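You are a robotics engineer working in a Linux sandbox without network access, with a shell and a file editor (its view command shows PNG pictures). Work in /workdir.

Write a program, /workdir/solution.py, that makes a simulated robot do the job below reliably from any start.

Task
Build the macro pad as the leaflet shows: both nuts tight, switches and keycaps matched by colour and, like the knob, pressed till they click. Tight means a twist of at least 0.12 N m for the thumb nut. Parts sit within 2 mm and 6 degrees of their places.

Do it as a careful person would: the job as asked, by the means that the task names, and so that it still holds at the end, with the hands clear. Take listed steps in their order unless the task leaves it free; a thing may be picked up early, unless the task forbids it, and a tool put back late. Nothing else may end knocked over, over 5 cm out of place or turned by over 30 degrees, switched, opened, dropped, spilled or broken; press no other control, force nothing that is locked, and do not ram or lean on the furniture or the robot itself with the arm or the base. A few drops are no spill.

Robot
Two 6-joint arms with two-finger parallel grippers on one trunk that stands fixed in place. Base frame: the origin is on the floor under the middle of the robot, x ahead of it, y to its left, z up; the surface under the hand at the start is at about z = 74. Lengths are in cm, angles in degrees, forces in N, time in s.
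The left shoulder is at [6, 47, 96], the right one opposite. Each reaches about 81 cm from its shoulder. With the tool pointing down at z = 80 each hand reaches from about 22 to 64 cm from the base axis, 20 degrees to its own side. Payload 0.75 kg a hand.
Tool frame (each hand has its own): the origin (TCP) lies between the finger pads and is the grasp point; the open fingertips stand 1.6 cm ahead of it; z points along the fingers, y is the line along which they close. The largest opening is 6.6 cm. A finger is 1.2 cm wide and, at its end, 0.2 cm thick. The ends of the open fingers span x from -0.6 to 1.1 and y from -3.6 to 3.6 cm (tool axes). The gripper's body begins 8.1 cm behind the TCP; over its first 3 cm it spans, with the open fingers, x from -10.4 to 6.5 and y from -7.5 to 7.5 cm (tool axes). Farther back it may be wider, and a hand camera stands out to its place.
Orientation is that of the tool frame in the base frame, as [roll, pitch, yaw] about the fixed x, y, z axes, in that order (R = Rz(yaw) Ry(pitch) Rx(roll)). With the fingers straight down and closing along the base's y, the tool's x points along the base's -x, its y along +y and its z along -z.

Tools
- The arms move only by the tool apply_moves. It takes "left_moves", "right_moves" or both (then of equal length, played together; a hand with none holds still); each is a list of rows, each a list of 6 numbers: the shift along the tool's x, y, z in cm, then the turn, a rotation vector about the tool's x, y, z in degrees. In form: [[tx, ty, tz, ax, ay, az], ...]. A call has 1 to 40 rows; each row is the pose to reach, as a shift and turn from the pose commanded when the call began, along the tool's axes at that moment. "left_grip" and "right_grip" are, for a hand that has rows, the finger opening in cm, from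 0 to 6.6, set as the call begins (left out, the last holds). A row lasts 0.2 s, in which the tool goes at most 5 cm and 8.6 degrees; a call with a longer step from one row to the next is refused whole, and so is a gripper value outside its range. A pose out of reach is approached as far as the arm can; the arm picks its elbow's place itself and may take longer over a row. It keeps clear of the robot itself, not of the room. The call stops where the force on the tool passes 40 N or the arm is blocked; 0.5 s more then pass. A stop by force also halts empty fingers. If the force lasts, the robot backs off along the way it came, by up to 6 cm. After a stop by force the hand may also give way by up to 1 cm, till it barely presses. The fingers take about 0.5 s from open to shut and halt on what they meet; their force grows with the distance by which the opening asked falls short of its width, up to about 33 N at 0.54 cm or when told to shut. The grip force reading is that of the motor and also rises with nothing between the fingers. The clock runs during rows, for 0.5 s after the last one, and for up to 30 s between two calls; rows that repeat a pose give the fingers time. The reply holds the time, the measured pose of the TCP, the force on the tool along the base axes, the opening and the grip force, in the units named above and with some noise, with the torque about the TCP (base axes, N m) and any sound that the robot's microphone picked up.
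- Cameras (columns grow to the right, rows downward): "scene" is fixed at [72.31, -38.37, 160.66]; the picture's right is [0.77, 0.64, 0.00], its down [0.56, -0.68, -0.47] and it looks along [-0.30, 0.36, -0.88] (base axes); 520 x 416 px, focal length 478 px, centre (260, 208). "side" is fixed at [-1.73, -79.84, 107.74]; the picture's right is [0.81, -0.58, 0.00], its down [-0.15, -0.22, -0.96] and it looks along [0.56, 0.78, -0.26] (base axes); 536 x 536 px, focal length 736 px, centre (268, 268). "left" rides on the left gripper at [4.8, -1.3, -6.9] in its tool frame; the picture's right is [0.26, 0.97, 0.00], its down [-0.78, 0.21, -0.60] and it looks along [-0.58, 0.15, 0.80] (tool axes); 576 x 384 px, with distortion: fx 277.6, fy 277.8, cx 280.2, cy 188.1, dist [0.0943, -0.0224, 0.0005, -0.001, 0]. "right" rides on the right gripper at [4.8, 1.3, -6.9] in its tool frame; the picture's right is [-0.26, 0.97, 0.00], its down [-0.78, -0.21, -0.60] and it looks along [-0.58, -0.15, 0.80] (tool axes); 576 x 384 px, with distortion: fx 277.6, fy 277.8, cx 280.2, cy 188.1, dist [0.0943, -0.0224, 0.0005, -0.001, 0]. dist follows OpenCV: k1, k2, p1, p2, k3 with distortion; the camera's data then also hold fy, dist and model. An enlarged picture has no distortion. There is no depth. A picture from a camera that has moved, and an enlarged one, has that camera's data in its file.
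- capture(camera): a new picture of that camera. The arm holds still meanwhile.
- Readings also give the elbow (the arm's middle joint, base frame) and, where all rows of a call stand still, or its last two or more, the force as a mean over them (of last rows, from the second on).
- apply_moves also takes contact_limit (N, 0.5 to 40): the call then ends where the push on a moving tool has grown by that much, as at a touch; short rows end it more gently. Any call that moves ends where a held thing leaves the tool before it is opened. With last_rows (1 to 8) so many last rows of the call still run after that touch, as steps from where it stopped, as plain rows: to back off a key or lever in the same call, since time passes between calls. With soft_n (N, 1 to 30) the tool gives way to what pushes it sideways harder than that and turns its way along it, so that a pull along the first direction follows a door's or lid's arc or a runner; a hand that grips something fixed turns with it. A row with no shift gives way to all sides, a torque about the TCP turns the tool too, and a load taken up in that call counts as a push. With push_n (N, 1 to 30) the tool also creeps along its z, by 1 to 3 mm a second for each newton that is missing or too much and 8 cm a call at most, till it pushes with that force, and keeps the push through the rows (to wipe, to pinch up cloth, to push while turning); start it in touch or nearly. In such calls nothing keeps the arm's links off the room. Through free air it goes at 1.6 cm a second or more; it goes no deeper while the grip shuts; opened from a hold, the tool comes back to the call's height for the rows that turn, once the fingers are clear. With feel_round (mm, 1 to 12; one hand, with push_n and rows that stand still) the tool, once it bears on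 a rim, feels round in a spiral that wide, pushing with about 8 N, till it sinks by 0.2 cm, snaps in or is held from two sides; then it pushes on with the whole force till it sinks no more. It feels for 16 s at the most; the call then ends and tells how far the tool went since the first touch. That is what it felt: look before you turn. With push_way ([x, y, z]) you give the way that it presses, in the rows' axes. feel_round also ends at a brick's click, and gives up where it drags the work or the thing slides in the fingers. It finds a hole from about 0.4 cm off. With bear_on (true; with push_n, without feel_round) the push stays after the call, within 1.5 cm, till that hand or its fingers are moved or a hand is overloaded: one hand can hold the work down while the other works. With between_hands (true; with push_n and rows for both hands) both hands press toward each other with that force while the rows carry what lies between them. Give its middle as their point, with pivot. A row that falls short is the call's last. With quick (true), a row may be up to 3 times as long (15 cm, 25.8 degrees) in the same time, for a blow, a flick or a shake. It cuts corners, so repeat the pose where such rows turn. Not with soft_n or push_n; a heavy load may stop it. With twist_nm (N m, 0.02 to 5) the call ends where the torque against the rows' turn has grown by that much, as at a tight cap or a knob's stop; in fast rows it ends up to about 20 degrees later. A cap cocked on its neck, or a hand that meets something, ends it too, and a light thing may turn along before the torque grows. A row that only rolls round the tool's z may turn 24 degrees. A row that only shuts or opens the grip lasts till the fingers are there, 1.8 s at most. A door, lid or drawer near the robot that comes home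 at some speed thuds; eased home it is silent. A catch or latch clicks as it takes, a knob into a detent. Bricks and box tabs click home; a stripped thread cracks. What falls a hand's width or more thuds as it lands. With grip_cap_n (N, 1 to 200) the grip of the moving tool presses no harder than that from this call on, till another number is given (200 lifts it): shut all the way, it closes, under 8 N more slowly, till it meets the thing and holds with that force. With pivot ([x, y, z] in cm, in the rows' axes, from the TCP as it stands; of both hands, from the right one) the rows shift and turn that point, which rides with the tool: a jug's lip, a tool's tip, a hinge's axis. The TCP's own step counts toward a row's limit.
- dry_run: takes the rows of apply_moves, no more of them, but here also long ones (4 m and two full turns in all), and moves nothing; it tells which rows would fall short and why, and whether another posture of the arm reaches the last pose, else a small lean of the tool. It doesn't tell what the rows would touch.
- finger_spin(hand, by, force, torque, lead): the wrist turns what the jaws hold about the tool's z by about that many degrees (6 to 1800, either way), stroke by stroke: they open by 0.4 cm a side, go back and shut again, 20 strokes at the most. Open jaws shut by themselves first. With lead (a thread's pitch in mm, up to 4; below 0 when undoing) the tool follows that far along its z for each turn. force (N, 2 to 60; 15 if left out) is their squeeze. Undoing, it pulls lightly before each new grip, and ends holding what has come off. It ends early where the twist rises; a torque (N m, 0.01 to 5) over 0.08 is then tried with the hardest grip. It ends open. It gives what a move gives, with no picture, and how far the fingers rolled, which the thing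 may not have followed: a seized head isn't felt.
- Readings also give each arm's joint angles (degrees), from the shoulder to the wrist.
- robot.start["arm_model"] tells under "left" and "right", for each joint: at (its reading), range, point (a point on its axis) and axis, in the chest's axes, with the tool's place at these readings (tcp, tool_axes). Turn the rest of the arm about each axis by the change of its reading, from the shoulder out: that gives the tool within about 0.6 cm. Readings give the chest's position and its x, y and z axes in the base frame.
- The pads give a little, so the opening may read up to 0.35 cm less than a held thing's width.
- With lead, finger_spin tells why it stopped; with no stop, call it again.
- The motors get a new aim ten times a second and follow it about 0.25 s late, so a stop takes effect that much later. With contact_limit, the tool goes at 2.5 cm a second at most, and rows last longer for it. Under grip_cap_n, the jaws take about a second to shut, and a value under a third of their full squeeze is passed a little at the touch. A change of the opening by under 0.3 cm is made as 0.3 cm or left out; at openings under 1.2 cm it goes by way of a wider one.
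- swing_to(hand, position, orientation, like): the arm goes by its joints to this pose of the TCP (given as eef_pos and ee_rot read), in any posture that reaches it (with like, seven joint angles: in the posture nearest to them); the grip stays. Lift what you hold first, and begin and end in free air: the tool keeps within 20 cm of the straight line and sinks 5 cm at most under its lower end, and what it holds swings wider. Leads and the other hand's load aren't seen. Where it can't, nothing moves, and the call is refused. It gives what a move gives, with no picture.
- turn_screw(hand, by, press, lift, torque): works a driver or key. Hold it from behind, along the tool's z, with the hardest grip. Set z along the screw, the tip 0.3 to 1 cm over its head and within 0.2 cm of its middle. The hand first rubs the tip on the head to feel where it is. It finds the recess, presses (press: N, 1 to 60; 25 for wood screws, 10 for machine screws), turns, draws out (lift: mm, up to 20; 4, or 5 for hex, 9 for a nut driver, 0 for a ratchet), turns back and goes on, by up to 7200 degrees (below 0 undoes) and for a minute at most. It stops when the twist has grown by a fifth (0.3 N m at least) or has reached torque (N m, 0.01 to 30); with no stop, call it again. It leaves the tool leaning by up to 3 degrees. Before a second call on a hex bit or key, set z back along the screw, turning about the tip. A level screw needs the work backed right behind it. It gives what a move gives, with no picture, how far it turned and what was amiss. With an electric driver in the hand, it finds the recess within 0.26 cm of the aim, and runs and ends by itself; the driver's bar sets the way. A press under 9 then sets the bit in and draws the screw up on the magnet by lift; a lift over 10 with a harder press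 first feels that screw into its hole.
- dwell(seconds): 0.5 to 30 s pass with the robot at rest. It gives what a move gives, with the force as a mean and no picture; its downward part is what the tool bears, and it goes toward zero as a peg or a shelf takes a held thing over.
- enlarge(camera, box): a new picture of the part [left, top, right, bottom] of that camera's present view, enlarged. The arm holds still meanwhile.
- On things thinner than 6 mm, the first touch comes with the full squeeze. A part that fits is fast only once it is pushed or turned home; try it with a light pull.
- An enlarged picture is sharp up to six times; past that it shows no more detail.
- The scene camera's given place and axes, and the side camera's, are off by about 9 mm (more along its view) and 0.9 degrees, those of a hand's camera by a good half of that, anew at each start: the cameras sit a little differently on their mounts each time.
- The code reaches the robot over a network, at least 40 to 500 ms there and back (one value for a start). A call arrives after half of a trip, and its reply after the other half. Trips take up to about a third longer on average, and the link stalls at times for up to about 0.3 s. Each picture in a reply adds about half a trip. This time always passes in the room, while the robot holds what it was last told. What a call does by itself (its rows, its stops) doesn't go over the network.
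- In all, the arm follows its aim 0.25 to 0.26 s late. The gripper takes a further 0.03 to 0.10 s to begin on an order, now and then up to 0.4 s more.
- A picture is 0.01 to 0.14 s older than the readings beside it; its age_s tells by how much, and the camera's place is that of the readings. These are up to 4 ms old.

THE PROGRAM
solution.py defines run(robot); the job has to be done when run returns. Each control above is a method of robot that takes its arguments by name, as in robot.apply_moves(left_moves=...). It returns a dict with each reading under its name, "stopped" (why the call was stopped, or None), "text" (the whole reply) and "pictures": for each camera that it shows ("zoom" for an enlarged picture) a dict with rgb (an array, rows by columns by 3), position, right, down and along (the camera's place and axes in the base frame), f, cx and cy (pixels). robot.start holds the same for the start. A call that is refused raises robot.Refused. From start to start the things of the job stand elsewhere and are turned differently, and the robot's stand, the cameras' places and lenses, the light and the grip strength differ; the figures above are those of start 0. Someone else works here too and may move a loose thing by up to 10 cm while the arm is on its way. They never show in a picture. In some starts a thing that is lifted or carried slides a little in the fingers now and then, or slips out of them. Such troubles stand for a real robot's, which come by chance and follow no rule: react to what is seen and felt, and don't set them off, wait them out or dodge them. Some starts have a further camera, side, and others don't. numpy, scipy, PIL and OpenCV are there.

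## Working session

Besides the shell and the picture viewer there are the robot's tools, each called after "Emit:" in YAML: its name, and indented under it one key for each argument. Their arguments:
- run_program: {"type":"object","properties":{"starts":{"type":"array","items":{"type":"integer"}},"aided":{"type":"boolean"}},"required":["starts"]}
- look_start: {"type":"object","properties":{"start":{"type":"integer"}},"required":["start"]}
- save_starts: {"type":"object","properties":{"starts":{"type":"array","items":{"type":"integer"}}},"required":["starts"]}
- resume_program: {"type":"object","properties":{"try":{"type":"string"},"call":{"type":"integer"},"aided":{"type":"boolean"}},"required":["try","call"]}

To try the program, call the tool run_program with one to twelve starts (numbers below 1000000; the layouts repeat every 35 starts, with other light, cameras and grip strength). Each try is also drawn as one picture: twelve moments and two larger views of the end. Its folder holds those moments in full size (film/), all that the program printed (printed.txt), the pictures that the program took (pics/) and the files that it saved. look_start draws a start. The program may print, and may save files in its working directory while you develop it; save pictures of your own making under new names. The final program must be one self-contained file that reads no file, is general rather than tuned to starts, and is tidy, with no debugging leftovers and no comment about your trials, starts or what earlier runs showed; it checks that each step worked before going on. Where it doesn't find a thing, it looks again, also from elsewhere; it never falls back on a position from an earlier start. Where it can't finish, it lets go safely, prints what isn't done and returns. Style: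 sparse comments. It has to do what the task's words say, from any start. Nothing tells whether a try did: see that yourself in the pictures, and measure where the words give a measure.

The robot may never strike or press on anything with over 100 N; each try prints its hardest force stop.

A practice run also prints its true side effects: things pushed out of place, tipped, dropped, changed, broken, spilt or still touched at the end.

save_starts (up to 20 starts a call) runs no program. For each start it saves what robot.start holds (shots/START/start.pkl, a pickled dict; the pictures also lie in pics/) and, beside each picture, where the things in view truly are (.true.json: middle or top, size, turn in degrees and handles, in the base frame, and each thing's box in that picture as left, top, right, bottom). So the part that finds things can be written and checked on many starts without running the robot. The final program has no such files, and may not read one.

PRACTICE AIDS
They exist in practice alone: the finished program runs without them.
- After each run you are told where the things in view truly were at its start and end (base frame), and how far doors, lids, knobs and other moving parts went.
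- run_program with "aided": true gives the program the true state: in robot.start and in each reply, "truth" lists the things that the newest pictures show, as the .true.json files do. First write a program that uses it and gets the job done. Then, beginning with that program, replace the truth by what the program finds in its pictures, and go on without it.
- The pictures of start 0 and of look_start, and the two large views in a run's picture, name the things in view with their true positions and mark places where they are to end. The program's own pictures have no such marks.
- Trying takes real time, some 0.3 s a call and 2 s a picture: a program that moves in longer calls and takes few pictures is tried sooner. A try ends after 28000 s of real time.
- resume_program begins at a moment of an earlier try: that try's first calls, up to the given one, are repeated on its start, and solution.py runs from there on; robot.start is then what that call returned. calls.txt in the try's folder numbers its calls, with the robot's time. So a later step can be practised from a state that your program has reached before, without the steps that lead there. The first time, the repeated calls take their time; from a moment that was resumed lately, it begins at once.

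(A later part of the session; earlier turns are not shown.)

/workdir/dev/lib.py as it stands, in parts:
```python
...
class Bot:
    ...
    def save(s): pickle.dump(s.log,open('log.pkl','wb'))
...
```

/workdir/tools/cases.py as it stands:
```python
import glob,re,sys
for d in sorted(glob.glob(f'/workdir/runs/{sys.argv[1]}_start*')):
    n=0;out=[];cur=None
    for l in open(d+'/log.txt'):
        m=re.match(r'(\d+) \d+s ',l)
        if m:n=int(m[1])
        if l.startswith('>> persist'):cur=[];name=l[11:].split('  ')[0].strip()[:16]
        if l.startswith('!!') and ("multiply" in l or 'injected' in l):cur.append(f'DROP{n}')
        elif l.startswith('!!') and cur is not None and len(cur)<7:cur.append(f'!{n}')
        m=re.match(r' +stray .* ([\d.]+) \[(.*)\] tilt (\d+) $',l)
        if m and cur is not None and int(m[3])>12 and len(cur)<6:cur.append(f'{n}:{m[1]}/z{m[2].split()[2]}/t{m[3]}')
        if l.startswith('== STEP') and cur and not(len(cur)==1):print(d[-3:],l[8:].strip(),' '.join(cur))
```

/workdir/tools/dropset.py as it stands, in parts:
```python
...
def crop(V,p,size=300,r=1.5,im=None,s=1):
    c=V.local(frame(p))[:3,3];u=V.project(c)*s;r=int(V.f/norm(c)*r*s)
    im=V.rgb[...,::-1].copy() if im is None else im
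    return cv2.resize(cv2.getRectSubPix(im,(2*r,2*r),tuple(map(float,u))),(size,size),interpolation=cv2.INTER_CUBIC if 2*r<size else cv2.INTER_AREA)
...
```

Emit:
run_program:
  starts: [141,142,143,144,145,150,151,155,156,159,162,165]

```text
start 141: the program ran to its end; ended at 4164 s after 1901 calls; force stops 0; side effects: none; picture: runs/048_start141/film.png
truly, at the start (base frame, cm): macro pad case middle [46.1, 14.9, 75.6], turned -92.0 degrees; circuit board middle [38.8, 38.8, 76.3], turned 58.0 degrees; switch plate middle [47.7, 45.8, 75.5], turned -53.0 degrees; thumb nut middle [51.2, 29.0, 74.5], turned -119.0 degrees; thumb nut middle [31.7, 27.0, 74.5], turned -142.0 degrees; pad switch middle [32.2, 21.7, 74.8], turned -150.0 degrees; pad switch middle [36.3, 8.2, 74.8], turned -160.0 degrees; pad switch middle [23.3, 2.2, 74.8], turned 102.0 degrees; pad switch middle [29.5, 2.1, 74.8], turned -113.0 degrees; pad switch middle [36.2, 3.6, 74.8], turned -64.0 degrees; pad switch middle [43.4, 0.3, 74.8], turned -108.0 degrees; pad switch middle [43.0, -9.4, 74.8], turned -73.0 degrees; pad keycap middle [48.6, 4.1, 74.6], turned -168.0 degrees; pad keycap middle [41.6, -3.3, 74.6], turned -102.0 degrees; pad keycap middle [50.6, -6.2, 74.6], turned 174.0 degrees; pad keycap middle [45.5, -18.2, 74.6], turned -83.0 degrees
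truly, at the end (base frame, cm): macro pad case middle [46.1, 14.9, 75.6], turned -92.0 degrees; circuit board middle [46.3, 14.9, 76.5], turned -92.0 degrees; switch plate middle [46.0, 14.9, 76.0], turned -92.0 degrees; thumb nut middle [46.3, 21.3, 77.3], turned -108.0 degrees; thumb nut middle [41.4, 22.4, 74.5], turned -133.0 degrees; pad switch middle [32.2, 21.7, 74.8], turned -150.0 degrees; pad switch middle [47.8, 18.7, 76.6], turned 88.0 degrees; pad switch middle [44.3, 11.0, 76.6], turned 178.0 degrees; pad switch middle [29.5, 2.1, 74.8], turned -113.0 degrees; pad switch middle [47.6, 13.5, 76.6], turned 88.0 degrees; pad switch middle [43.4, 0.3, 74.8], turned -108.0 degrees; pad switch middle [47.7, 16.1, 76.6], turned -92.0 degrees; pad keycap middle [48.6, 4.1, 74.6], turned -168.0 degrees; pad keycap middle [47.6, 13.5, 77.5], turned 178.0 degrees; pad keycap middle [50.6, -6.2, 74.6], turned 174.0 degrees; pad keycap middle [47.8, 18.7, 77.5], turned -92.0 degrees
nut: injected drop [207]
the yellow switch: injected drop [258]
the orange switch: injected drop [385]
the red switch: injected drop [448]
the pink switch: injected drop [615]
the yellow cap: injected drop [694]
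the orange cap: injected drop [758]
the orange cap: the cap is not to be found [844]
the orange cap: the cap is not to be found [918]
the orange cap: the cap is not to be found [1002]
the orange cap: the cap is not to be found [1075]
the orange cap: the cap is not to be found [1156]
the orange cap: the cap is not to be found [1231]
the orange cap: the cap is not to be found [1312]
FAILED the orange cap [1312]
the red cap: injected drop [1346]
the knob: injected drop [1424]
the knob: the knob is not to be found [1680]
the knob: the knob is not to be found [1760]
CAP [1901]
end cpu 335 real 3306 [1901]

start 142: the program ran to its end; ended at 3438 s after 1811 calls; force stops 0; side effects: none; picture: runs/048_start142/film.png
truly, at the start (base frame, cm): macro pad case middle [51.9, 11.2, 75.6], turned -91.0 degrees; circuit board middle [30.7, 8.7, 75.3], turned 61.0 degrees; switch plate middle [54.0, 28.3, 75.5], turned -92.0 degrees; thumb nut middle [41.6, 16.7, 74.5], turned 96.0 degrees; thumb nut middle [42.9, 9.4, 74.5], turned -58.0 degrees; pad switch middle [40.1, 2.6, 74.8], turned -173.0 degrees; pad switch middle [36.2, -4.4, 74.8], turned 39.0 degrees; pad switch middle [30.8, -1.3, 74.8], turned -119.0 degrees; pad switch middle [28.6, -10.7, 74.8], turned -52.0 degrees; pad switch middle [44.2, 5.3, 74.8], turned 153.0 degrees; pad switch middle [44.1, 1.0, 74.8], turned -111.0 degrees; pad switch middle [41.9, -8.3, 74.8], turned -87.0 degrees; pad keycap middle [43.6, -3.0, 74.6], turned -89.0 degrees; pad keycap middle [45.8, -10.6, 74.6], turned -177.0 degrees; pad keycap middle [42.9, -14.2, 74.6], turned -78.0 degrees; pad keycap middle [38.2, -8.9, 74.6], turned -98.0 degrees
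truly, at the end (base frame, cm): macro pad case middle [41.5, 14.7, 75.6], turned -48.0 degrees; circuit board middle [41.8, 14.8, 76.5], turned -48.0 degrees; switch plate middle [41.5, 14.7, 76.0], turned -48.0 degrees; thumb nut middle [37.2, 19.4, 77.3], turned 83.0 degrees; thumb nut middle [39.0, 8.7, 74.5], turned -95.0 degrees; pad switch middle [40.1, 2.6, 74.8], turned -173.0 degrees; pad switch middle [25.3, 3.2, 74.8], turned 89.0 degrees; pad switch middle [43.0, 10.7, 76.6], turned -48.0 degrees; pad switch middle [28.6, -10.7, 74.8], turned -52.0 degrees; pad switch middle [43.6, 14.8, 76.6], turned 42.0 degrees; pad switch middle [44.1, 1.0, 74.8], turned -111.0 degrees; pad switch middle [41.9, 16.7, 76.6], turned -48.0 degrees; pad keycap middle [43.6, -3.0, 74.6], turned -89.0 degrees; pad keycap middle [43.6, 14.8, 77.5], turned 132.0 degrees; pad keycap middle [42.9, -14.2, 74.6], turned -78.0 degrees; pad keycap middle [39.8, 18.9, 76.9], turned -138.0 degrees
the yellow switch: injected drop [311]
the red switch: injected drop [496]
the red switch: no way to take the red switch [581]
the red switch: no way to take the red switch [587]
the red switch: no way to take the red switch [593]
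the red switch: no way to take the red switch [599]
the red switch: no way to take the red switch [605]
the red switch: no way to take the red switch [611]
the red switch: no way to take the red switch [617]
FAILED the red switch [617]
the pink switch: injected drop [631]
the yellow cap: injected drop [724]
the orange cap: injected drop [894]
the red cap: injected drop [1005]
the red cap: the cap is not in its place [1014]
the red cap: the cap is not in its place [1059]
the red cap: the cap is not in its place [1103]
the red cap: the cap is not in its place [1123]
the knob: injected drop [1251]
the knob: the knob is not to be found [1338]
the knob: the knob is not to be found [1418]
the knob: the knob is not to be found [1489]
the knob: the knob is not to be found [1572]
the knob: the knob is not to be found [1647]
the knob: the knob is not to be found [1733]
the knob: the knob is not to be found [1805]
FAILED the knob [1805]
end cpu 287 real 2869 [1811]

start 143: the program ran to its end; ended at 3009 s after 1805 calls; force stops 0; side effects: none; picture: runs/048_start143/film.png
truly, at the start (base frame, cm): macro pad case middle [53.6, 16.0, 75.6], turned -85.0 degrees; circuit board middle [41.6, 43.9, 76.2], turned -85.0 degrees; switch plate middle [50.5, 38.7, 75.5], turned -78.0 degrees; thumb nut middle [39.5, 7.8, 74.5], turned 111.0 degrees; thumb nut middle [47.1, 5.2, 74.5], turned -47.0 degrees; pad switch middle [42.1, -6.2, 74.8], turned 56.0 degrees; pad switch middle [38.8, 1.1, 74.8], turned -158.0 degrees; pad switch middle [33.7, -0.8, 74.8], turned -27.0 degrees; pad switch middle [37.3, -20.4, 74.8], turned -96.0 degrees; pad switch middle [38.1, 12.7, 74.8], turned -51.0 degrees; pad switch middle [51.1, -9.7, 74.8], turned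 -108.0 degrees; pad switch middle [46.8, -8.6, 74.8], turned -51.0 degrees; pad keycap middle [43.7, 12.0, 74.6], turned -73.0 degrees; pad keycap middle [48.0, -3.6, 74.6], turned -90.0 degrees; pad keycap middle [54.1, -1.4, 74.6], turned -5.0 degrees; pad keycap middle [45.3, -13.4, 74.6], turned -162.0 degrees
truly, at the end (base frame, cm): macro pad case middle [45.2, 18.2, 75.6], turned -38.0 degrees; circuit board middle [45.4, 18.4, 76.5], turned -38.0 degrees; switch plate middle [45.3, 18.1, 76.0], turned -38.0 degrees; thumb nut middle [40.2, 22.1, 77.3], turned 101.0 degrees; thumb nut middle [43.9, 8.9, 74.5], turned -79.0 degrees; pad switch middle [42.1, -6.2, 74.8], turned 56.0 degrees; pad switch middle [43.2, 21.8, 76.6], turned -127.0 degrees; pad switch middle [42.9, 11.1, 74.8], turned -102.0 degrees; pad switch middle [37.3, -20.4, 74.8], turned -96.0 degrees; pad switch middle [47.3, 18.6, 76.6], turned -38.0 degrees; pad switch middle [51.1, -9.7, 74.8], turned -108.0 degrees; pad switch middle [45.2, 20.2, 76.6], turned -38.0 degrees; pad keycap middle [42.0, 8.4, 74.6], turned -94.0 degrees; pad keycap middle [47.3, 18.6, 77.5], turned -128.0 degrees; pad keycap middle [54.1, -1.4, 74.6], turned -5.0 degrees; pad keycap middle [43.2, 21.8, 77.5], turned -128.0 degrees
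nut: injected drop [169]
nut: the fingers do not get down beside the part [181]
nut: the fingers do not get down beside the part [192]
nut: the fingers do not get down beside the part [203]
the red switch: injected drop [356]
the pink switch: injected drop [431]
the pink switch: the switch is not to be found [517]
the pink switch: the switch is not to be found [587]
the pink switch: the switch is not to be found [671]
the pink switch: the switch is not to be found [742]
the pink switch: the switch is not to be found [823]
the pink switch: the switch is not to be found [894]
the pink switch: the switch is not to be found [975]
FAILED the pink switch [975]
the orange cap: injected drop [1078]
the red cap: injected drop [1187]
the knob: injected drop [1262]
the knob: the knob is not to be found [1339]
the knob: the knob is not to be found [1419]
the knob: the knob is not to be found [1489]
the knob: the knob is not to be found [1573]
the knob: the knob is not to be found [1644]
the knob: the knob is not to be found [1728]
the knob: the knob is not to be found [1799]
FAILED the knob [1799]
end cpu 357 real 2642 [1805]

start 144: the program ran to its end; ended at 1589 s after 1039 calls; force stops 0; side effects: none; picture: runs/048_start144/film.png
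truly, at the start (base frame, cm): macro pad case middle [51.9, 19.6, 75.6], turned -110.0 degrees; circuit board middle [33.5, 33.4, 75.3], turned 172.0 degrees; switch plate middle [51.0, 38.3, 75.5], turned -85.0 degrees; thumb nut middle [42.6, 21.2, 74.5], turned -180.0 degrees; thumb nut middle [43.1, 13.5, 74.5], turned -38.0 degrees; pad switch middle [35.8, 8.8, 74.8], turned -103.0 degrees; pad switch middle [38.6, 2.2, 74.8], turned -118.0 degrees; pad switch middle [31.4, -8.9, 74.8], turned 126.0 degrees; pad switch middle [40.0, -5.2, 74.8], turned 57.0 degrees; pad switch middle [50.7, 6.1, 74.8], turned 63.0 degrees; pad switch middle [48.3, 2.5, 74.8], turned -102.0 degrees; pad switch middle [43.4, -2.4, 74.8], turned 94.0 degrees; pad keycap middle [55.3, 4.5, 74.6], turned -103.0 degrees; pad keycap middle [53.6, 0.8, 74.6], turned -94.0 degrees; pad keycap middle [62.3, -5.5, 74.6], turned -66.0 degrees; pad keycap middle [51.4, -14.5, 74.6], turned 124.0 degrees
truly, at the end (base frame, cm): macro pad case middle [51.9, 19.6, 75.6], turned -110.0 degrees; circuit board middle [52.2, 19.5, 76.5], turned -110.0 degrees; switch plate middle [51.9, 19.6, 76.0], turned -111.0 degrees; thumb nut middle [54.1, 25.6, 77.3], turned -158.0 degrees; thumb nut middle [43.3, 13.3, 74.5], turned -38.0 degrees; pad switch middle [35.8, 8.8, 74.8], turned -103.0 degrees; pad switch middle [54.8, 22.7, 76.6], turned 70.0 degrees; pad switch middle [49.1, 16.5, 76.6], turned 69.0 degrees; pad switch middle [40.0, -5.2, 74.8], turned 57.0 degrees; pad switch middle [53.0, 17.8, 76.6], turned -21.0 degrees; pad switch middle [48.3, 2.5, 74.8], turned -102.0 degrees; pad switch middle [53.9, 20.2, 76.6], turned 69.0 degrees; pad keycap middle [55.3, 4.5, 74.6],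 turned -103.0 degrees; pad keycap middle [53.0, 17.8, 77.5], turned -111.0 degrees; pad keycap middle [62.3, -5.5, 74.6], turned -66.0 degrees; pad keycap middle [54.8, 22.7, 77.5], turned 69.0 degrees
nut: injected drop [196]
the yellow switch: injected drop [306]
the orange switch: injected drop [402]
the red switch: injected drop [546]
the yellow cap: injected drop [722]
the orange cap: injected drop [811]
the red cap: injected drop [880]
the knob: injected drop [953]
end cpu 65 real 1550 [1039]

start 145: the program ran to its end; ended at 2384 s after 1439 calls; force stops 0; side effects: none; picture: runs/048_start145/film.png
truly, at the start (base frame, cm): macro pad case middle [44.4, 3.0, 75.6], turned -99.0 degrees; circuit board middle [34.0, 9.4, 75.3], turned -108.0 degrees; switch plate middle [47.7, 29.0, 75.5], turned -77.0 degrees; thumb nut middle [44.3, 14.6, 74.5], turned 47.0 degrees; thumb nut middle [38.6, -8.3, 74.5], turned -85.0 degrees; pad switch middle [26.6, -2.2, 74.8], turned 75.0 degrees; pad switch middle [31.6, -9.3, 74.8], turned -97.0 degrees; pad switch middle [29.0, -14.6, 74.8], turned -56.0 degrees; pad switch middle [41.2, -16.8, 74.8], turned 26.0 degrees; pad switch middle [30.8, -3.6, 74.8], turned 57.0 degrees; pad switch middle [54.7, -8.7, 74.8], turned -115.0 degrees; pad switch middle [35.6, -17.0, 74.8], turned -95.0 degrees; pad keycap middle [36.7, -4.1, 74.6], turned -4.0 degrees; pad keycap middle [47.0, -8.7, 74.6], turned -103.0 degrees; pad keycap middle [41.5, -23.3, 74.6], turned -75.0 degrees; pad keycap middle [48.9, -22.3, 74.6], turned 11.0 degrees
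truly, at the end (base frame, cm): macro pad case middle [42.0, 8.9, 75.6], turned -106.0 degrees; circuit board middle [42.3, 8.8, 76.5], turned -106.0 degrees; switch plate middle [42.1, 8.8, 76.0], turned -106.0 degrees; thumb nut middle [43.8, 15.1, 77.3], turned 43.0 degrees; thumb nut middle [38.6, -8.3, 74.5], turned -85.0 degrees; pad switch middle [26.6, -2.2, 74.8], turned 75.0 degrees; pad switch middle [44.7, 12.1, 76.6], turned 164.0 degrees; pad switch middle [39.5, 5.5, 76.6], turned -106.0 degrees; pad switch middle [41.2, -16.8, 74.8], turned 26.0 degrees; pad switch middle [43.3, 7.1, 76.6], turned -16.0 degrees; pad switch middle [54.7, -8.7, 74.8], turned -115.0 degrees; pad switch middle [44.0, 9.6, 76.6], turned 164.0 degrees; pad keycap middle [34.9, -11.4, 74.6], turned 7.0 degrees; pad keycap middle [43.3, 7.1, 77.5], turned 164.0 degrees; pad keycap middle [41.5, -23.3, 74.6], turned -75.0 degrees; pad keycap middle [44.7, 12.1, 77.5], turned -16.0 degrees
the yellow switch: injected drop [240]
the red switch: injected drop [406]
the pink switch: injected drop [494]
the pink switch: stopped in row 10 (left hand): the held thing left the tool; the commanded pose is now the [513]
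the yellow cap: injected drop [593]
the orange cap: injected drop [661]
the knob: injected drop [808]
the knob: the knob is not to be found [901]
the knob: the knob is not to be found [973]
the knob: the knob is not to be found [1055]
the knob: the knob is not to be found [1128]
the knob: the knob is not to be found [1211]
the knob: the knob is not to be found [1284]
the knob: the knob is not to be found [1433]
FAILED the knob [1433]
end cpu 165 real 2094 [1439]

start 150: the program ran to its end; ended at 3611 s after 1728 calls; force stops 0; side effects: cast leaflet was pushed out of place; picture: runs/048_start150/film.png
truly, at the start (base frame, cm): macro pad case middle [48.6, 20.9, 75.6], turned -83.0 degrees; circuit board middle [37.1, 43.2, 76.5], turned 30.0 degrees; switch plate middle [46.5, 43.4, 75.5], turned -72.0 degrees; thumb nut middle [36.4, 19.9, 74.5], turned 148.0 degrees; thumb nut middle [31.5, 22.8, 74.5], turned -73.0 degrees; pad switch middle [26.8, 13.4, 74.8], turned -143.0 degrees; pad switch middle [44.6, -8.8, 74.8], turned 147.0 degrees; pad switch middle [40.7, -4.0, 74.8], turned -94.0 degrees; pad switch middle [41.9, -12.9, 74.8], turned -122.0 degrees; pad switch middle [39.5, 6.3, 74.8], turned 128.0 degrees; pad switch middle [32.7, 3.3, 74.8], turned -57.0 degrees; pad switch middle [44.9, 4.6, 74.8], turned -81.0 degrees; pad keycap middle [40.1, 10.6, 74.6], turned -116.0 degrees; pad keycap middle [46.2, 8.7, 74.6], turned -81.0 degrees; pad keycap middle [38.3, 0.1, 74.6], turned -128.0 degrees; pad keycap middle [51.0, -6.6, 74.6], turned -125.0 degrees
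truly, at the end (base frame, cm): macro pad case middle [47.8, 21.2, 75.6], turned -87.0 degrees; circuit board middle [48.1, 21.2, 76.5], turned -87.0 degrees; switch plate middle [47.8, 21.1, 76.0], turned -87.0 degrees; thumb nut middle [30.8, 17.8, 74.5], turned 147.0 degrees; thumb nut middle [47.5, 27.6, 77.3], turned -41.0 degrees; pad switch middle [26.8, 13.4, 74.8], turned -143.0 degrees; pad switch middle [46.4, 17.2, 76.6], turned 93.0 degrees; pad switch middle [28.3, 1.6, 74.8], turned -108.0 degrees; pad switch middle [41.9, -12.9, 74.8], turned -122.0 degrees; pad switch middle [49.5, 19.9, 76.6], turned 93.0 degrees; pad switch middle [32.7, 3.3, 74.8], turned -57.0 degrees; pad switch middle [49.4, 22.5, 76.6], turned -87.0 degrees; pad keycap middle [40.1, 10.6, 74.6], turned -116.0 degrees; pad keycap middle [49.5, 19.9, 77.5], turned -87.0 degrees; pad keycap middle [38.3, 0.1, 74.6], turned -128.0 degrees; pad keycap middle [49.0, 25.3, 76.9], turned 177.0 degrees
nut: injected drop [179]
the yellow switch: injected drop [237]
the yellow switch: the switch is not to be found [329]
the orange switch: injected drop [407]
the red switch: injected drop [495]
the red switch: the switch cannot be got hold of [568]
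the red switch: the switch cannot be got hold of [614]
the red switch: the switch cannot be got hold of [694]
the red switch: the switch cannot be got hold of [754]
the red switch: the switch cannot be got hold of [790]
the red switch: the switch cannot be got hold of [852]
the red switch: the switch cannot be got hold of [966]
FAILED the red switch [966]
the pink switch: injected drop [998]
the pink switch: the pink switch lies askew in the fingers [1043]
the yellow cap: injected drop [1104]
the orange cap: injected drop [1207]
the red cap: the cap is not in its place [1363]
the knob: injected drop [1643]
the knob: no way to take the knob [1656]
the knob: no way to take the knob [1667]
the knob: no way to take the knob [1678]
the knob: no way to take the knob [1689]
the knob: no way to take the knob [1700]
the knob: no way to take the knob [1711]
the knob: no way to take the knob [1722]
FAILED the knob [1722]
end cpu 419 real 3159 [1728]

start 151: the program ran to its end; ended at 3735 s after 1901 calls; force stops 0; side effects: none; picture: runs/048_start151/film.png
truly, at the start (base frame, cm): macro pad case middle [52.4, 13.8, 75.6], turned -162.0 degrees; circuit board middle [45.5, 36.6, 76.1], turned -55.0 degrees; switch plate middle [54.5, 31.6, 75.5], turned -67.0 degrees; thumb nut middle [33.7, 15.8, 74.5], turned 158.0 degrees; thumb nut middle [31.2, 4.9, 74.5], turned 60.0 degrees; pad switch middle [39.6, 4.3, 74.8], turned -177.0 degrees; pad switch middle [40.3, -10.1, 74.8], turned 7.0 degrees; pad switch middle [44.4, -8.8, 74.8], turned -84.0 degrees; pad switch middle [40.6, -28.3, 74.8], turned 169.0 degrees; pad switch middle [54.5, 0.6, 74.8], turned -71.0 degrees; pad switch middle [45.9, -3.5, 74.8], turned -115.0 degrees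; pad switch middle [48.1, -17.7, 74.8], turned -75.0 degrees; pad keycap middle [48.2, 4.1, 74.6], turned -93.0 degrees; pad keycap middle [59.1, 0.6, 74.6], turned -24.0 degrees; pad keycap middle [45.7, -12.5, 74.6], turned -78.0 degrees; pad keycap middle [55.0, -30.5, 74.6], turned -37.0 degrees
truly, at the end (base frame, cm): macro pad case middle [46.0, 14.3, 75.6], turned -159.0 degrees; circuit board middle [46.2, 14.0, 76.5], turned -159.0 degrees; switch plate middle [46.1, 14.2, 76.0], turned -159.0 degrees; thumb nut middle [52.0, 16.5, 77.3], turned 170.0 degrees; thumb nut middle [32.5, 5.2, 74.5], turned 61.0 degrees; pad switch middle [39.6, 4.3, 74.8], turned -177.0 degrees; pad switch middle [50.3, 14.1, 76.6], turned 110.0 degrees; pad switch middle [41.9, 14.3, 76.6], turned 111.0 degrees; pad switch middle [40.6, -28.3, 74.8], turned 169.0 degrees; pad switch middle [45.5, 12.3, 76.6], turned -159.0 degrees; pad switch middle [45.9, -3.5, 74.8], turned -115.0 degrees; pad switch middle [47.9, 13.2, 76.6], turned -159.0 degrees; pad keycap middle [48.3, 4.1, 74.6], turned -90.0 degrees; pad keycap middle [45.5, 12.3, 77.5], turned 111.0 degrees; pad keycap middle [45.7, -12.5, 74.6], turned -78.0 degrees; pad keycap middle [50.3, 14.1, 77.5], turned 21.0 degrees
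nut: injected drop [197]
the yellow switch: injected drop [264]
the orange switch: injected drop [373]
the red switch: injected drop [496]
the pink switch: injected drop [674]
the orange cap: injected drop [824]
the knob: injected drop [967]
the knob: the knob cannot be got hold of [1120]
the knob: the knob cannot be got hold of [1292]
the knob: the knob cannot be got hold of [1466]
the knob: the knob cannot be got hold of [1648]
the knob: the knob cannot be got hold of [1808]
CAP [1901]
end cpu 308 real 3103 [1901]

start 155: the program ran to its end; ended at 2268 s after 1407 calls; force stops 0; side effects: none; picture: runs/048_start155/film.png
truly, at the start (base frame, cm): macro pad case middle [50.0, 5.6, 75.6], turned -82.0 degrees; circuit board middle [39.5, 2.9, 75.3], turned 72.0 degrees; switch plate middle [49.7, 31.1, 75.5], turned -105.0 degrees; thumb nut middle [41.2, 21.6, 74.5], turned 165.0 degrees; thumb nut middle [33.3, 5.8, 74.5], turned -77.0 degrees; pad switch middle [29.9, 1.4, 74.8], turned 120.0 degrees; pad switch middle [33.7, -5.7, 74.8], turned -96.0 degrees; pad switch middle [38.4, -5.5, 74.8], turned -82.0 degrees; pad switch middle [33.0, -23.7, 74.8], turned 47.0 degrees; pad switch middle [44.1, -10.6, 74.8], turned -164.0 degrees; pad switch middle [59.2, -4.0, 74.8], turned -50.0 degrees; pad switch middle [43.2, -15.8, 74.8], turned -92.0 degrees; pad keycap middle [49.4, -9.0, 74.6], turned -111.0 degrees; pad keycap middle [45.3, -6.8, 74.6], turned -142.0 degrees; pad keycap middle [55.2, -6.0, 74.6], turned -69.0 degrees; pad keycap middle [46.1, -24.3, 74.6], turned -80.0 degrees
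truly, at the end (base frame, cm): macro pad case middle [39.8, 11.1, 75.6], turned -44.0 degrees; circuit board middle [40.0, 11.3, 76.5], turned -43.0 degrees; switch plate middle [39.9, 11.1, 76.0], turned -44.0 degrees; thumb nut middle [35.2, 15.6, 77.3], turned 154.0 degrees; thumb nut middle [33.3, 5.8, 74.5], turned -77.0 degrees; pad switch middle [29.9, 1.4, 74.8], turned 120.0 degrees; pad switch middle [38.1, 15.0, 76.6], turned -134.0 degrees; pad switch middle [41.6, 7.3, 76.6], turned 136.0 degrees; pad switch middle [33.0, -23.7, 74.8], turned 47.0 degrees; pad switch middle [41.9, 11.4, 76.6], turned -134.0 degrees; pad switch middle [59.2, -4.0, 74.8], turned -50.0 degrees; pad switch middle [40.0, 13.2, 76.6], turned -44.0 degrees; pad keycap middle [49.4, -9.0, 74.6], turned -111.0 degrees; pad keycap middle [41.9, 11.4, 77.5], turned -134.0 degrees; pad keycap middle [55.2, -6.0, 74.6], turned -69.0 degrees; pad keycap middle [38.1, 15.0, 77.5], turned -44.0 degrees
the pink switch: injected drop [507]
the orange cap: injected drop [679]
the red cap: injected drop [773]
the knob: injected drop [849]
the knob: the knob is not to be found [938]
the knob: the knob is not to be found [1011]
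the knob: the knob is not to be found [1097]
the knob: the knob is not to be found [1168]
the knob: the knob is not to be found [1251]
the knob: the knob is not to be found [1321]
the knob: the knob is not to be found [1401]
FAILED the knob [1401]
end cpu 193 real 2055 [1407]

start 156: the program ran to its end; ended at 1578 s after 1008 calls; force stops 0; side effects: none; picture: runs/048_start156/film.png
truly, at the start (base frame, cm): macro pad case middle [43.8, 11.8, 75.6], turned -72.0 degrees; circuit board middle [37.6, 30.6, 76.3], turned 30.0 degrees; switch plate middle [49.6, 35.2, 75.5], turned -96.0 degrees; thumb nut middle [46.3, 24.4, 74.5], turned 32.0 degrees; thumb nut middle [30.0, 10.1, 74.5], turned -150.0 degrees; pad switch middle [31.9, -0.2, 74.8], turned -49.0 degrees; pad switch middle [37.5, -6.6, 74.8], turned 176.0 degrees; pad switch middle [42.6, -14.5, 74.8], turned 73.0 degrees; pad switch middle [38.2, -20.7, 74.8], turned -99.0 degrees; pad switch middle [40.7, -0.8, 74.8], turned -52.0 degrees; pad switch middle [36.9, -2.6, 74.8], turned -90.0 degrees; pad switch middle [43.3, -9.6, 74.8], turned -103.0 degrees; pad keycap middle [53.1, 12.6, 74.6], turned -134.0 degrees; pad keycap middle [45.3, -1.3, 74.6], turned 4.0 degrees; pad keycap middle [53.3, -9.3, 74.6], turned -123.0 degrees; pad keycap middle [49.3, -2.7, 74.6], turned 26.0 degrees
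truly, at the end (base frame, cm): macro pad case middle [42.3, 15.0, 75.6], turned -71.0 degrees; circuit board middle [42.6, 15.1, 76.5], turned -71.0 degrees; switch plate middle [42.3, 15.0, 76.0], turned -70.0 degrees; thumb nut middle [40.1, 21.1, 77.3], turned 19.0 degrees; thumb nut middle [30.0, 10.1, 74.5], turned -150.0 degrees; pad switch middle [31.9, -0.2, 74.8], turned -49.0 degrees; pad switch middle [42.4, 19.2, 76.6], turned -160.0 degrees; pad switch middle [42.1, 10.8, 76.6], turned 19.0 degrees; pad switch middle [38.2, -20.7, 74.8], turned -99.0 degrees; pad switch middle [44.2, 14.3, 76.6], turned -70.0 degrees; pad switch middle [36.9, -2.6, 74.8], turned -90.0 degrees; pad switch middle [43.3, 16.8, 76.6], turned -70.0 degrees; pad keycap middle [53.1, 12.6, 74.6], turned -134.0 degrees; pad keycap middle [44.2, 14.3, 77.5], turned 20.0 degrees; pad keycap middle [53.3, -9.3, 74.6], turned -123.0 degrees; pad keycap middle [42.4, 19.2, 77.5], turned 20.0 degrees
the yellow switch: injected drop [267]
the orange switch: injected drop [357]
the red switch: injected drop [464]
the orange cap: injected drop [697]
the red cap: injected drop [783]
end cpu 89 real 1524 [1008]

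start 159: the program ran to its end; ended at 3776 s after 1901 calls; force stops 0; side effects: none; picture: runs/048_start159/film.png
truly, at the start (base frame, cm): macro pad case middle [47.0, 15.8, 75.6], turned 107.0 degrees; circuit board middle [38.9, 45.9, 75.3], turned 47.0 degrees; switch plate middle [49.6, 33.7, 75.5], turned -116.0 degrees; thumb nut middle [31.2, 8.7, 74.5], turned 171.0 degrees; thumb nut middle [32.6, 12.6, 74.5], turned 104.0 degrees; pad switch middle [37.8, 3.1, 74.8], turned 143.0 degrees; pad switch middle [30.0, 2.8, 74.8], turned -82.0 degrees; pad switch middle [27.6, -9.2, 74.8], turned -61.0 degrees; pad switch middle [48.7, -25.7, 74.8], turned 15.0 degrees; pad switch middle [38.6, 11.4, 74.8], turned -84.0 degrees; pad switch middle [33.7, -6.1, 74.8], turned -95.0 degrees; pad switch middle [54.5, -10.1, 74.8], turned -101.0 degrees; pad keycap middle [45.2, 2.4, 74.6], turned 21.0 degrees; pad keycap middle [46.5, -4.3, 74.6], turned -91.0 degrees; pad keycap middle [37.8, -9.9, 74.6], turned -111.0 degrees; pad keycap middle [47.7, -21.6, 74.6], turned 110.0 degrees
truly, at the end (base frame, cm): macro pad case middle [42.1, 16.6, 75.6], turned 130.0 degrees; circuit board middle [41.9, 16.4, 76.5], turned 130.0 degrees; switch plate middle [42.1, 16.5, 76.0], turned 130.0 degrees; thumb nut middle [34.4, 8.2, 74.5], turned 171.0 degrees; thumb nut middle [46.2, 11.7, 77.3], turned 104.0 degrees; pad switch middle [37.7, 2.9, 74.8], turned 143.0 degrees; pad switch middle [43.4, 12.5, 76.6], turned -140.0 degrees; pad switch middle [40.8, 20.6, 76.6], turned 130.0 degrees; pad switch middle [48.7, -25.7, 74.8], turned 15.0 degrees; pad switch middle [40.1, 16.5, 76.6], turned -140.0 degrees; pad switch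 middle [33.7, -6.1, 74.8], turned -95.0 degrees; pad switch middle [41.7, 14.5, 76.6], turned -140.0 degrees; pad keycap middle [45.2, 2.4, 74.6], turned 21.0 degrees; pad keycap middle [40.1, 16.5, 77.5], turned -50.0 degrees; pad keycap middle [37.8, -9.9, 74.6], turned -111.0 degrees; pad keycap middle [43.4, 12.5, 77.5], turned 130.0 degrees
the board: the fingers do not get down beside the part [98]
the board: the fingers do not get down beside the part [110]
the board: the fingers do not get down beside the part [124]
the board: the fingers do not get down beside the part [136]
the board: the fingers do not get down beside the part [149]
nut: injected drop [247]
the yellow switch: injected drop [322]
the orange switch: injected drop [500]
the red switch: injected drop [607]
the pink switch: injected drop [718]
the yellow cap: injected drop [803]
the orange cap: injected drop [870]
the red cap: injected drop [959]
the knob: injected drop [1034]
the knob: the knob cannot be got hold of [1196]
the knob: the knob cannot be got hold of [1382]
the knob: the knob cannot be got hold of [1565]
the knob: the knob cannot be got hold of [1742]
CAP [1901]
end cpu 277 real 3122 [1901]

start 162: the program ran to its end; ended at 2064 s after 1261 calls; force stops 0; side effects: none; picture: runs/048_start162/film.png
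truly, at the start (base frame, cm): macro pad case middle [46.6, 11.1, 75.6], turned -87.0 degrees; circuit board middle [29.5, 30.4, 76.0], turned 70.0 degrees; switch plate middle [45.0, 31.0, 75.5], turned -77.0 degrees; thumb nut middle [31.7, 10.7, 74.5], turned -26.0 degrees; thumb nut middle [40.3, 7.8, 74.5], turned 179.0 degrees; pad switch middle [30.6, 3.2, 74.8], turned -42.0 degrees; pad switch middle [22.7, -4.2, 74.8], turned 62.0 degrees; pad switch middle [36.3, -24.1, 74.8], turned 134.0 degrees; pad switch middle [27.4, -19.8, 74.8], turned 40.0 degrees; pad switch middle [52.8, 7.1, 74.8], turned -170.0 degrees; pad switch middle [45.7, -0.3, 74.8], turned -93.0 degrees; pad switch middle [33.8, -11.1, 74.8], turned -60.0 degrees; pad keycap middle [40.1, -5.1, 74.6], turned -179.0 degrees; pad keycap middle [47.6, -5.6, 74.6], turned -83.0 degrees; pad keycap middle [42.4, -9.0, 74.6], turned -136.0 degrees; pad keycap middle [43.2, -19.2, 74.6], turned -91.0 degrees
truly, at the end (base frame, cm): macro pad case middle [43.0, 10.9, 75.6], turned -114.0 degrees; circuit board middle [43.3, 10.7, 76.5], turned -114.0 degrees; switch plate middle [43.0, 10.8, 76.0], turned -114.0 degrees; thumb nut middle [32.6, 9.9, 74.5], turned -26.0 degrees; thumb nut middle [45.6, 16.7, 77.3], turned 180.0 degrees; pad switch middle [30.6, 3.3, 74.8], turned -42.0 degrees; pad switch middle [46.1, 13.7, 76.6], turned -25.0 degrees; pad switch middle [40.0, 7.9, 76.6], turned -24.0 degrees; pad switch middle [27.4, -19.8, 74.8], turned 40.0 degrees; pad switch middle [44.0, 8.9, 76.6], turned -115.0 degrees; pad switch middle [45.7, -0.3, 74.8], turned -93.0 degrees; pad switch middle [45.0, 11.3, 76.6], turned 156.0 degrees; pad keycap middle [40.1, -5.1, 74.6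], turned -179.0 degrees; pad keycap middle [44.0, 8.9, 77.5], turned 156.0 degrees; pad keycap middle [42.4, -9.0, 74.6], turned -136.0 degrees; pad keycap middle [46.1, 13.7, 77.5], turned 156.0 degrees
nut: injected drop [182]
the yellow switch: injected drop [244]
the orange switch: injected drop [395]
the pink switch: injected drop [674]
the yellow cap: injected drop [811]
the red cap: injected drop [1074]
the knob: injected drop [1172]
end cpu 105 real 1905 [1261]

start 165: the program ran to its end; ended at 2211 s after 1327 calls; force stops 0; side effects: none; picture: runs/048_start165/film.png
truly, at the start (base frame, cm): macro pad case middle [50.2, 16.1, 75.6], turned -77.0 degrees; circuit board middle [29.2, 28.3, 75.3], turned 116.0 degrees; switch plate middle [48.3, 34.7, 75.5], turned -103.0 degrees; thumb nut middle [26.7, 13.7, 74.5], turned -167.0 degrees; thumb nut middle [38.2, -0.4, 74.5], turned -59.0 degrees; pad switch middle [38.8, 6.2, 74.8], turned 116.0 degrees; pad switch middle [26.3, 9.4, 74.8], turned -73.0 degrees; pad switch middle [39.2, -11.0, 74.8], turned -124.0 degrees; pad switch middle [37.8, -16.4, 74.8], turned -48.0 degrees; pad switch middle [31.5, 11.0, 74.8], turned -122.0 degrees; pad switch middle [39.3, -4.3, 74.8], turned -123.0 degrees; pad switch middle [31.4, 0.6, 74.8], turned -97.0 degrees; pad keycap middle [43.7, -0.2, 74.6], turned -78.0 degrees; pad keycap middle [43.3, -4.2, 74.6], turned -78.0 degrees; pad keycap middle [46.0, -14.8, 74.6], turned 150.0 degrees; pad keycap middle [46.4, -20.7, 74.6], turned -70.0 degrees
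truly, at the end (base frame, cm): macro pad case middle [47.0, 17.1, 75.6], turned -108.0 degrees; circuit board middle [47.2, 17.0, 76.5], turned -108.0 degrees; switch plate middle [46.9, 17.1, 76.0], turned -108.0 degrees; thumb nut middle [48.9, 23.2, 77.3], turned -129.0 degrees; thumb nut middle [38.2, -0.4, 74.5], turned -59.0 degrees; pad switch middle [38.8, 6.2, 74.8], turned 116.0 degrees; pad switch middle [49.6, 20.3, 76.6], turned 162.0 degrees; pad switch middle [44.2, 13.9, 76.6], turned 72.0 degrees; pad switch middle [37.8, -16.4, 74.8], turned -48.0 degrees; pad switch middle [48.0, 15.3, 76.6], turned 162.0 degrees; pad switch middle [39.3, -4.3, 74.8], turned -123.0 degrees; pad switch middle [48.8, 17.8, 76.6], turned -108.0 degrees; pad keycap middle [43.7, -0.2, 74.6], turned -78.0 degrees; pad keycap middle [48.0, 15.3, 77.5], turned 162.0 degrees; pad keycap middle [46.0, -14.8, 74.6], turned 150.0 degrees; pad keycap middle [49.6, 20.3, 77.5], turned -108.0 degrees
the red switch: injected drop [274]
the pink switch: injected drop [442]
the yellow cap: injected drop [549]
the orange cap: injected drop [666]
the knob: injected drop [788]
the knob: the knob cannot be got hold of [1149]
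the knob: the knob is not to be found [1236]
end cpu 174 real 2087 [1327]
```

```bash
cd /workdir
python tools/cases.py 048; grep "## DROP knob" runs/048_start*/log.txt; python - <<'EOF'
import glob,numpy as np
from PIL import Image,ImageDraw
ims=[]
for s in (141,142,143,145,150,151,155,159):
    f=sorted(glob.glob(f'/workdir/runs/048_start{s}/film/*.png'))[-1]
    im=Image.open(f).convert('RGB').crop((70,0,570,400));ImageDraw.Draw(im).text((5,5),str(s),fill='yellow');ims.append(np.array(im))
ims.append(ims[0]*0)
Image.fromarray(np.vstack([np.hstack(ims[k:k+3]) for k in (0,3,6)])).save('/workdir/view/m.png')
EOF
```

```text
141 the yellow switch True 106 DROP258 289:0.67/z74.8/t118 292:0.69/z74.79/t118
141 the red switch True 153 DROP448 467:0.7/z74.82/t141 470:0.68/z74.82/t141 487:0.71/z74.82/t140 490:0.65/z74.82/t140 510:0.6/z74.89/t153
141 the orange cap False 582 DROP758 777:0.43/z77.74/t165 838:0.39/z74.88/t141 844:0.4/z74.66/t172 !844 859:0.41/z77.82/t163 !918
142 the red switch False 153 DROP496 515:0.41/z75.75/t167 517:0.38/z74.9/t155 519:0.42/z75.76/t167 521:0.39/z75.49/t155 581:0.67/z74.79/t79 !581
142 the yellow cap True 194 DROP724 743:0.61/z74.83/t106 745:0.58/z74.87/t101 757:0.59/z75.42/t107 759:0.6/z75.5/t106 761:0.67/z74.9/t107
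142 the red cap True 247 DROP1005 !1014 !1059 !1103 !1123
142 the knob False 583 DROP1251 1278:0.51/z74.96/t90 1280:0.42/z75.67/t91 1332:0.39/z75.08/t71 1335:0.22/z75.01/t83 1338:0.41/z76.32/t71 !1338
143 nut True 86 DROP169 !181 !192 !203
143 the pink switch False 555 DROP431 450:0.38/z75.51/t155 511:0.2/z74.92/t172 513:0.17/z74.92/t171 515:0.32/z74.91/t159 !517 !587
143 the orange cap True 108 DROP1078 1097:0.7/z74.83/t106 1099:0.9/z74.89/t98
143 the knob False 576 DROP1262 1331:0.39/z75.01/t37 1334:0.41/z75.07/t47 1337:0.32/z75.27/t137 1339:0.47/z75.08/t49 !1339 !1419
144 the orange switch True 164 DROP402 421:0.59/z74.82/t141 423:0.37/z75.65/t161 425:0.38/z75.68/t161 427:0.31/z77.24/t156 430:0.63/z74.83/t141
144 the red switch True 91 DROP546 565:0.7/z74.79/t119 567:0.71/z74.79/t119
145 the pink switch True 103 DROP494 !513
145 the orange cap True 97 DROP661 680:0.78/z74.83/t106 682:0.83/z74.86/t102
145 the knob False 655 DROP808 817:0.34/z75.09/t103 833:0.42/z75.02/t97 835:0.26/z76.83/t159 897:0.46/z75.06/t74 899:0.4/z76.62/t103 !901
150 nut True 57 DROP179 188:0.12/z74.95/t110
150 the yellow switch True 171 DROP237 256:0.15/z74.83/t139 258:0.34/z75.54/t158 260:0.36/z75.4/t151 262:0.39/z75.35/t151 323:0.42/z74.91/t43 !329
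150 the red switch False 503 DROP495 514:0.74/z76.85/t57 516:0.53/z76.77/t45 518:0.45/z76.37/t19 530:0.72/z76.84/t57 532:0.6/z76.79/t75 !568
150 the pink switch True 123 DROP998 !1043
150 the yellow cap True 88 DROP1104 1114:0.06/z74.85/t155 1116:0.07/z74.87/t153
150 the red cap True 342 !1363 1381:0.51/z77.78/t170 1432:0.51/z74.98/t28 1436:0.31/z74.92/t95 1441:0.48/z76.28/t166 1455:0.43/z76.32/t166
150 the knob False 111 DROP1643 1652:0.4/z74.88/t23 1656:0.52/z75.07/t101 !1656 1667:0.51/z75.06/t101 !1667 !1678
151 the orange switch True 131 DROP373 392:0.69/z74.79/t99 395:0.75/z74.8/t100
151 the red switch True 179 DROP496 515:0.37/z75.52/t159 517:0.39/z75.58/t156 519:0.35/z75.61/t159 579:0.68/z74.79/t99 581:0.77/z74.79/t100
155 the pink switch True 129 DROP507 534:0.7/z74.79/t99 536:0.72/z74.8/t99
155 the orange cap True 96 DROP679 698:0.69/z74.88/t100 700:0.82/z74.84/t107
155 the knob False 589 DROP849 868:0.45/z75.03/t97 870:0.43/z75.54/t91 872:0.3/z76.81/t86 932:0.45/z75.03/t97 934:0.44/z75.53/t91 !938
156 the orange switch True 103 DROP357 376:0.72/z74.79/t99 378:0.78/z74.79/t99
156 the red switch True 123 DROP464 483:0.59/z74.79/t118 485:0.0/z78.91/t169 487:0.41/z75.48/t155 489:0.34/z74.89/t153 492:0.64/z74.79/t118
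156 the orange cap True 87 DROP697 710:0.77/z74.84/t106 712:0.74/z74.83/t106
156 the knob True 159 853:0.32/z74.96/t91 914:0.27/z75./t84
159 the board True 125 !98 !110 !124 !136 !149
159 the yellow switch True 156 DROP322 353:0.71/z74.79/t99 355:0.71/z74.79/t99 378:0.72/z74.79/t100 380:0.73/z74.79/t100 407:0.74/z74.86/t50
159 the orange switch True 127 DROP500 519:0.7/z74.79/t118 521:0.69/z74.79/t118
159 the red switch True 95 DROP607 626:0.68/z74.79/t118 628:0.7/z74.79/t118
159 the pink switch True 82 DROP718 731:0.45/z74.92/t170
162 the yellow switch True 145 DROP244 275:0.72/z74.79/t118 277:0.78/z74.79/t118 300:0.71/z74.85/t51
162 the orange switch True 216 DROP395 414:0.59/z74.82/t140 416:0.37/z75.7/t166 418:0.37/z77.26/t165 420:0.37/z75.37/t158 424:0.61/z74.83/t142
162 the pink switch True 133 DROP674 697:0.7/z74.82/t141 700:0.78/z74.82/t141 718:0.75/z74.79/t99 720:0.77/z74.79/t99
162 the yellow cap True 195 DROP811 882:0.93/z74.56/t180 885:0.94/z74.56/t180 908:0.84/z74.91/t109 910:0.71/z74.84/t105
162 the knob True 134 DROP1172 1182:0.15/z75.27/t139 1185:0.35/z75./t35 1187:0.45/z75.02/t40
165 the red switch True 142 DROP274 301:0.67/z74.81/t139 303:0.7/z74.81/t139 319:0.82/z74.79/t99
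165 the yellow cap True 119 DROP549 568:0.85/z77.25/t104 570:0.73/z77.49/t108
165 the knob True 570 DROP788 807:0.59/z78.66/t87 809:0.35/z75.09/t53 811:0.49/z76.28/t93 813:0.68/z78.39/t86 831:0.58/z78.62/t90 !1149
runs/048_start141/log.txt:## DROP knob [35.22  2.26 81.08] 
runs/048_start142/log.txt:## DROP knob [45.79 12.91 82.6 ] over pad
runs/048_start143/log.txt:## DROP knob [48.63 15.82 82.47] over pad
runs/048_start144/log.txt:## DROP knob [45.32  9.49 81.98] 
runs/048_start145/log.txt:## DROP knob [29.91  1.8  80.87] 
runs/048_start150/log.txt:## DROP knob [41.21  9.69 81.33] 
runs/048_start151/log.txt:## DROP knob [39.11 10.06 81.52] 
runs/048_start155/log.txt:## DROP knob [31.52  9.47 81.23] 
runs/048_start159/log.txt:## DROP knob [38.95 18.04 82.55] over pad
runs/048_start162/log.txt:## DROP knob [36.42 14.7  81.13] 
runs/048_start165/log.txt:## DROP knob [47.25 11.7  82.53] over pad
```

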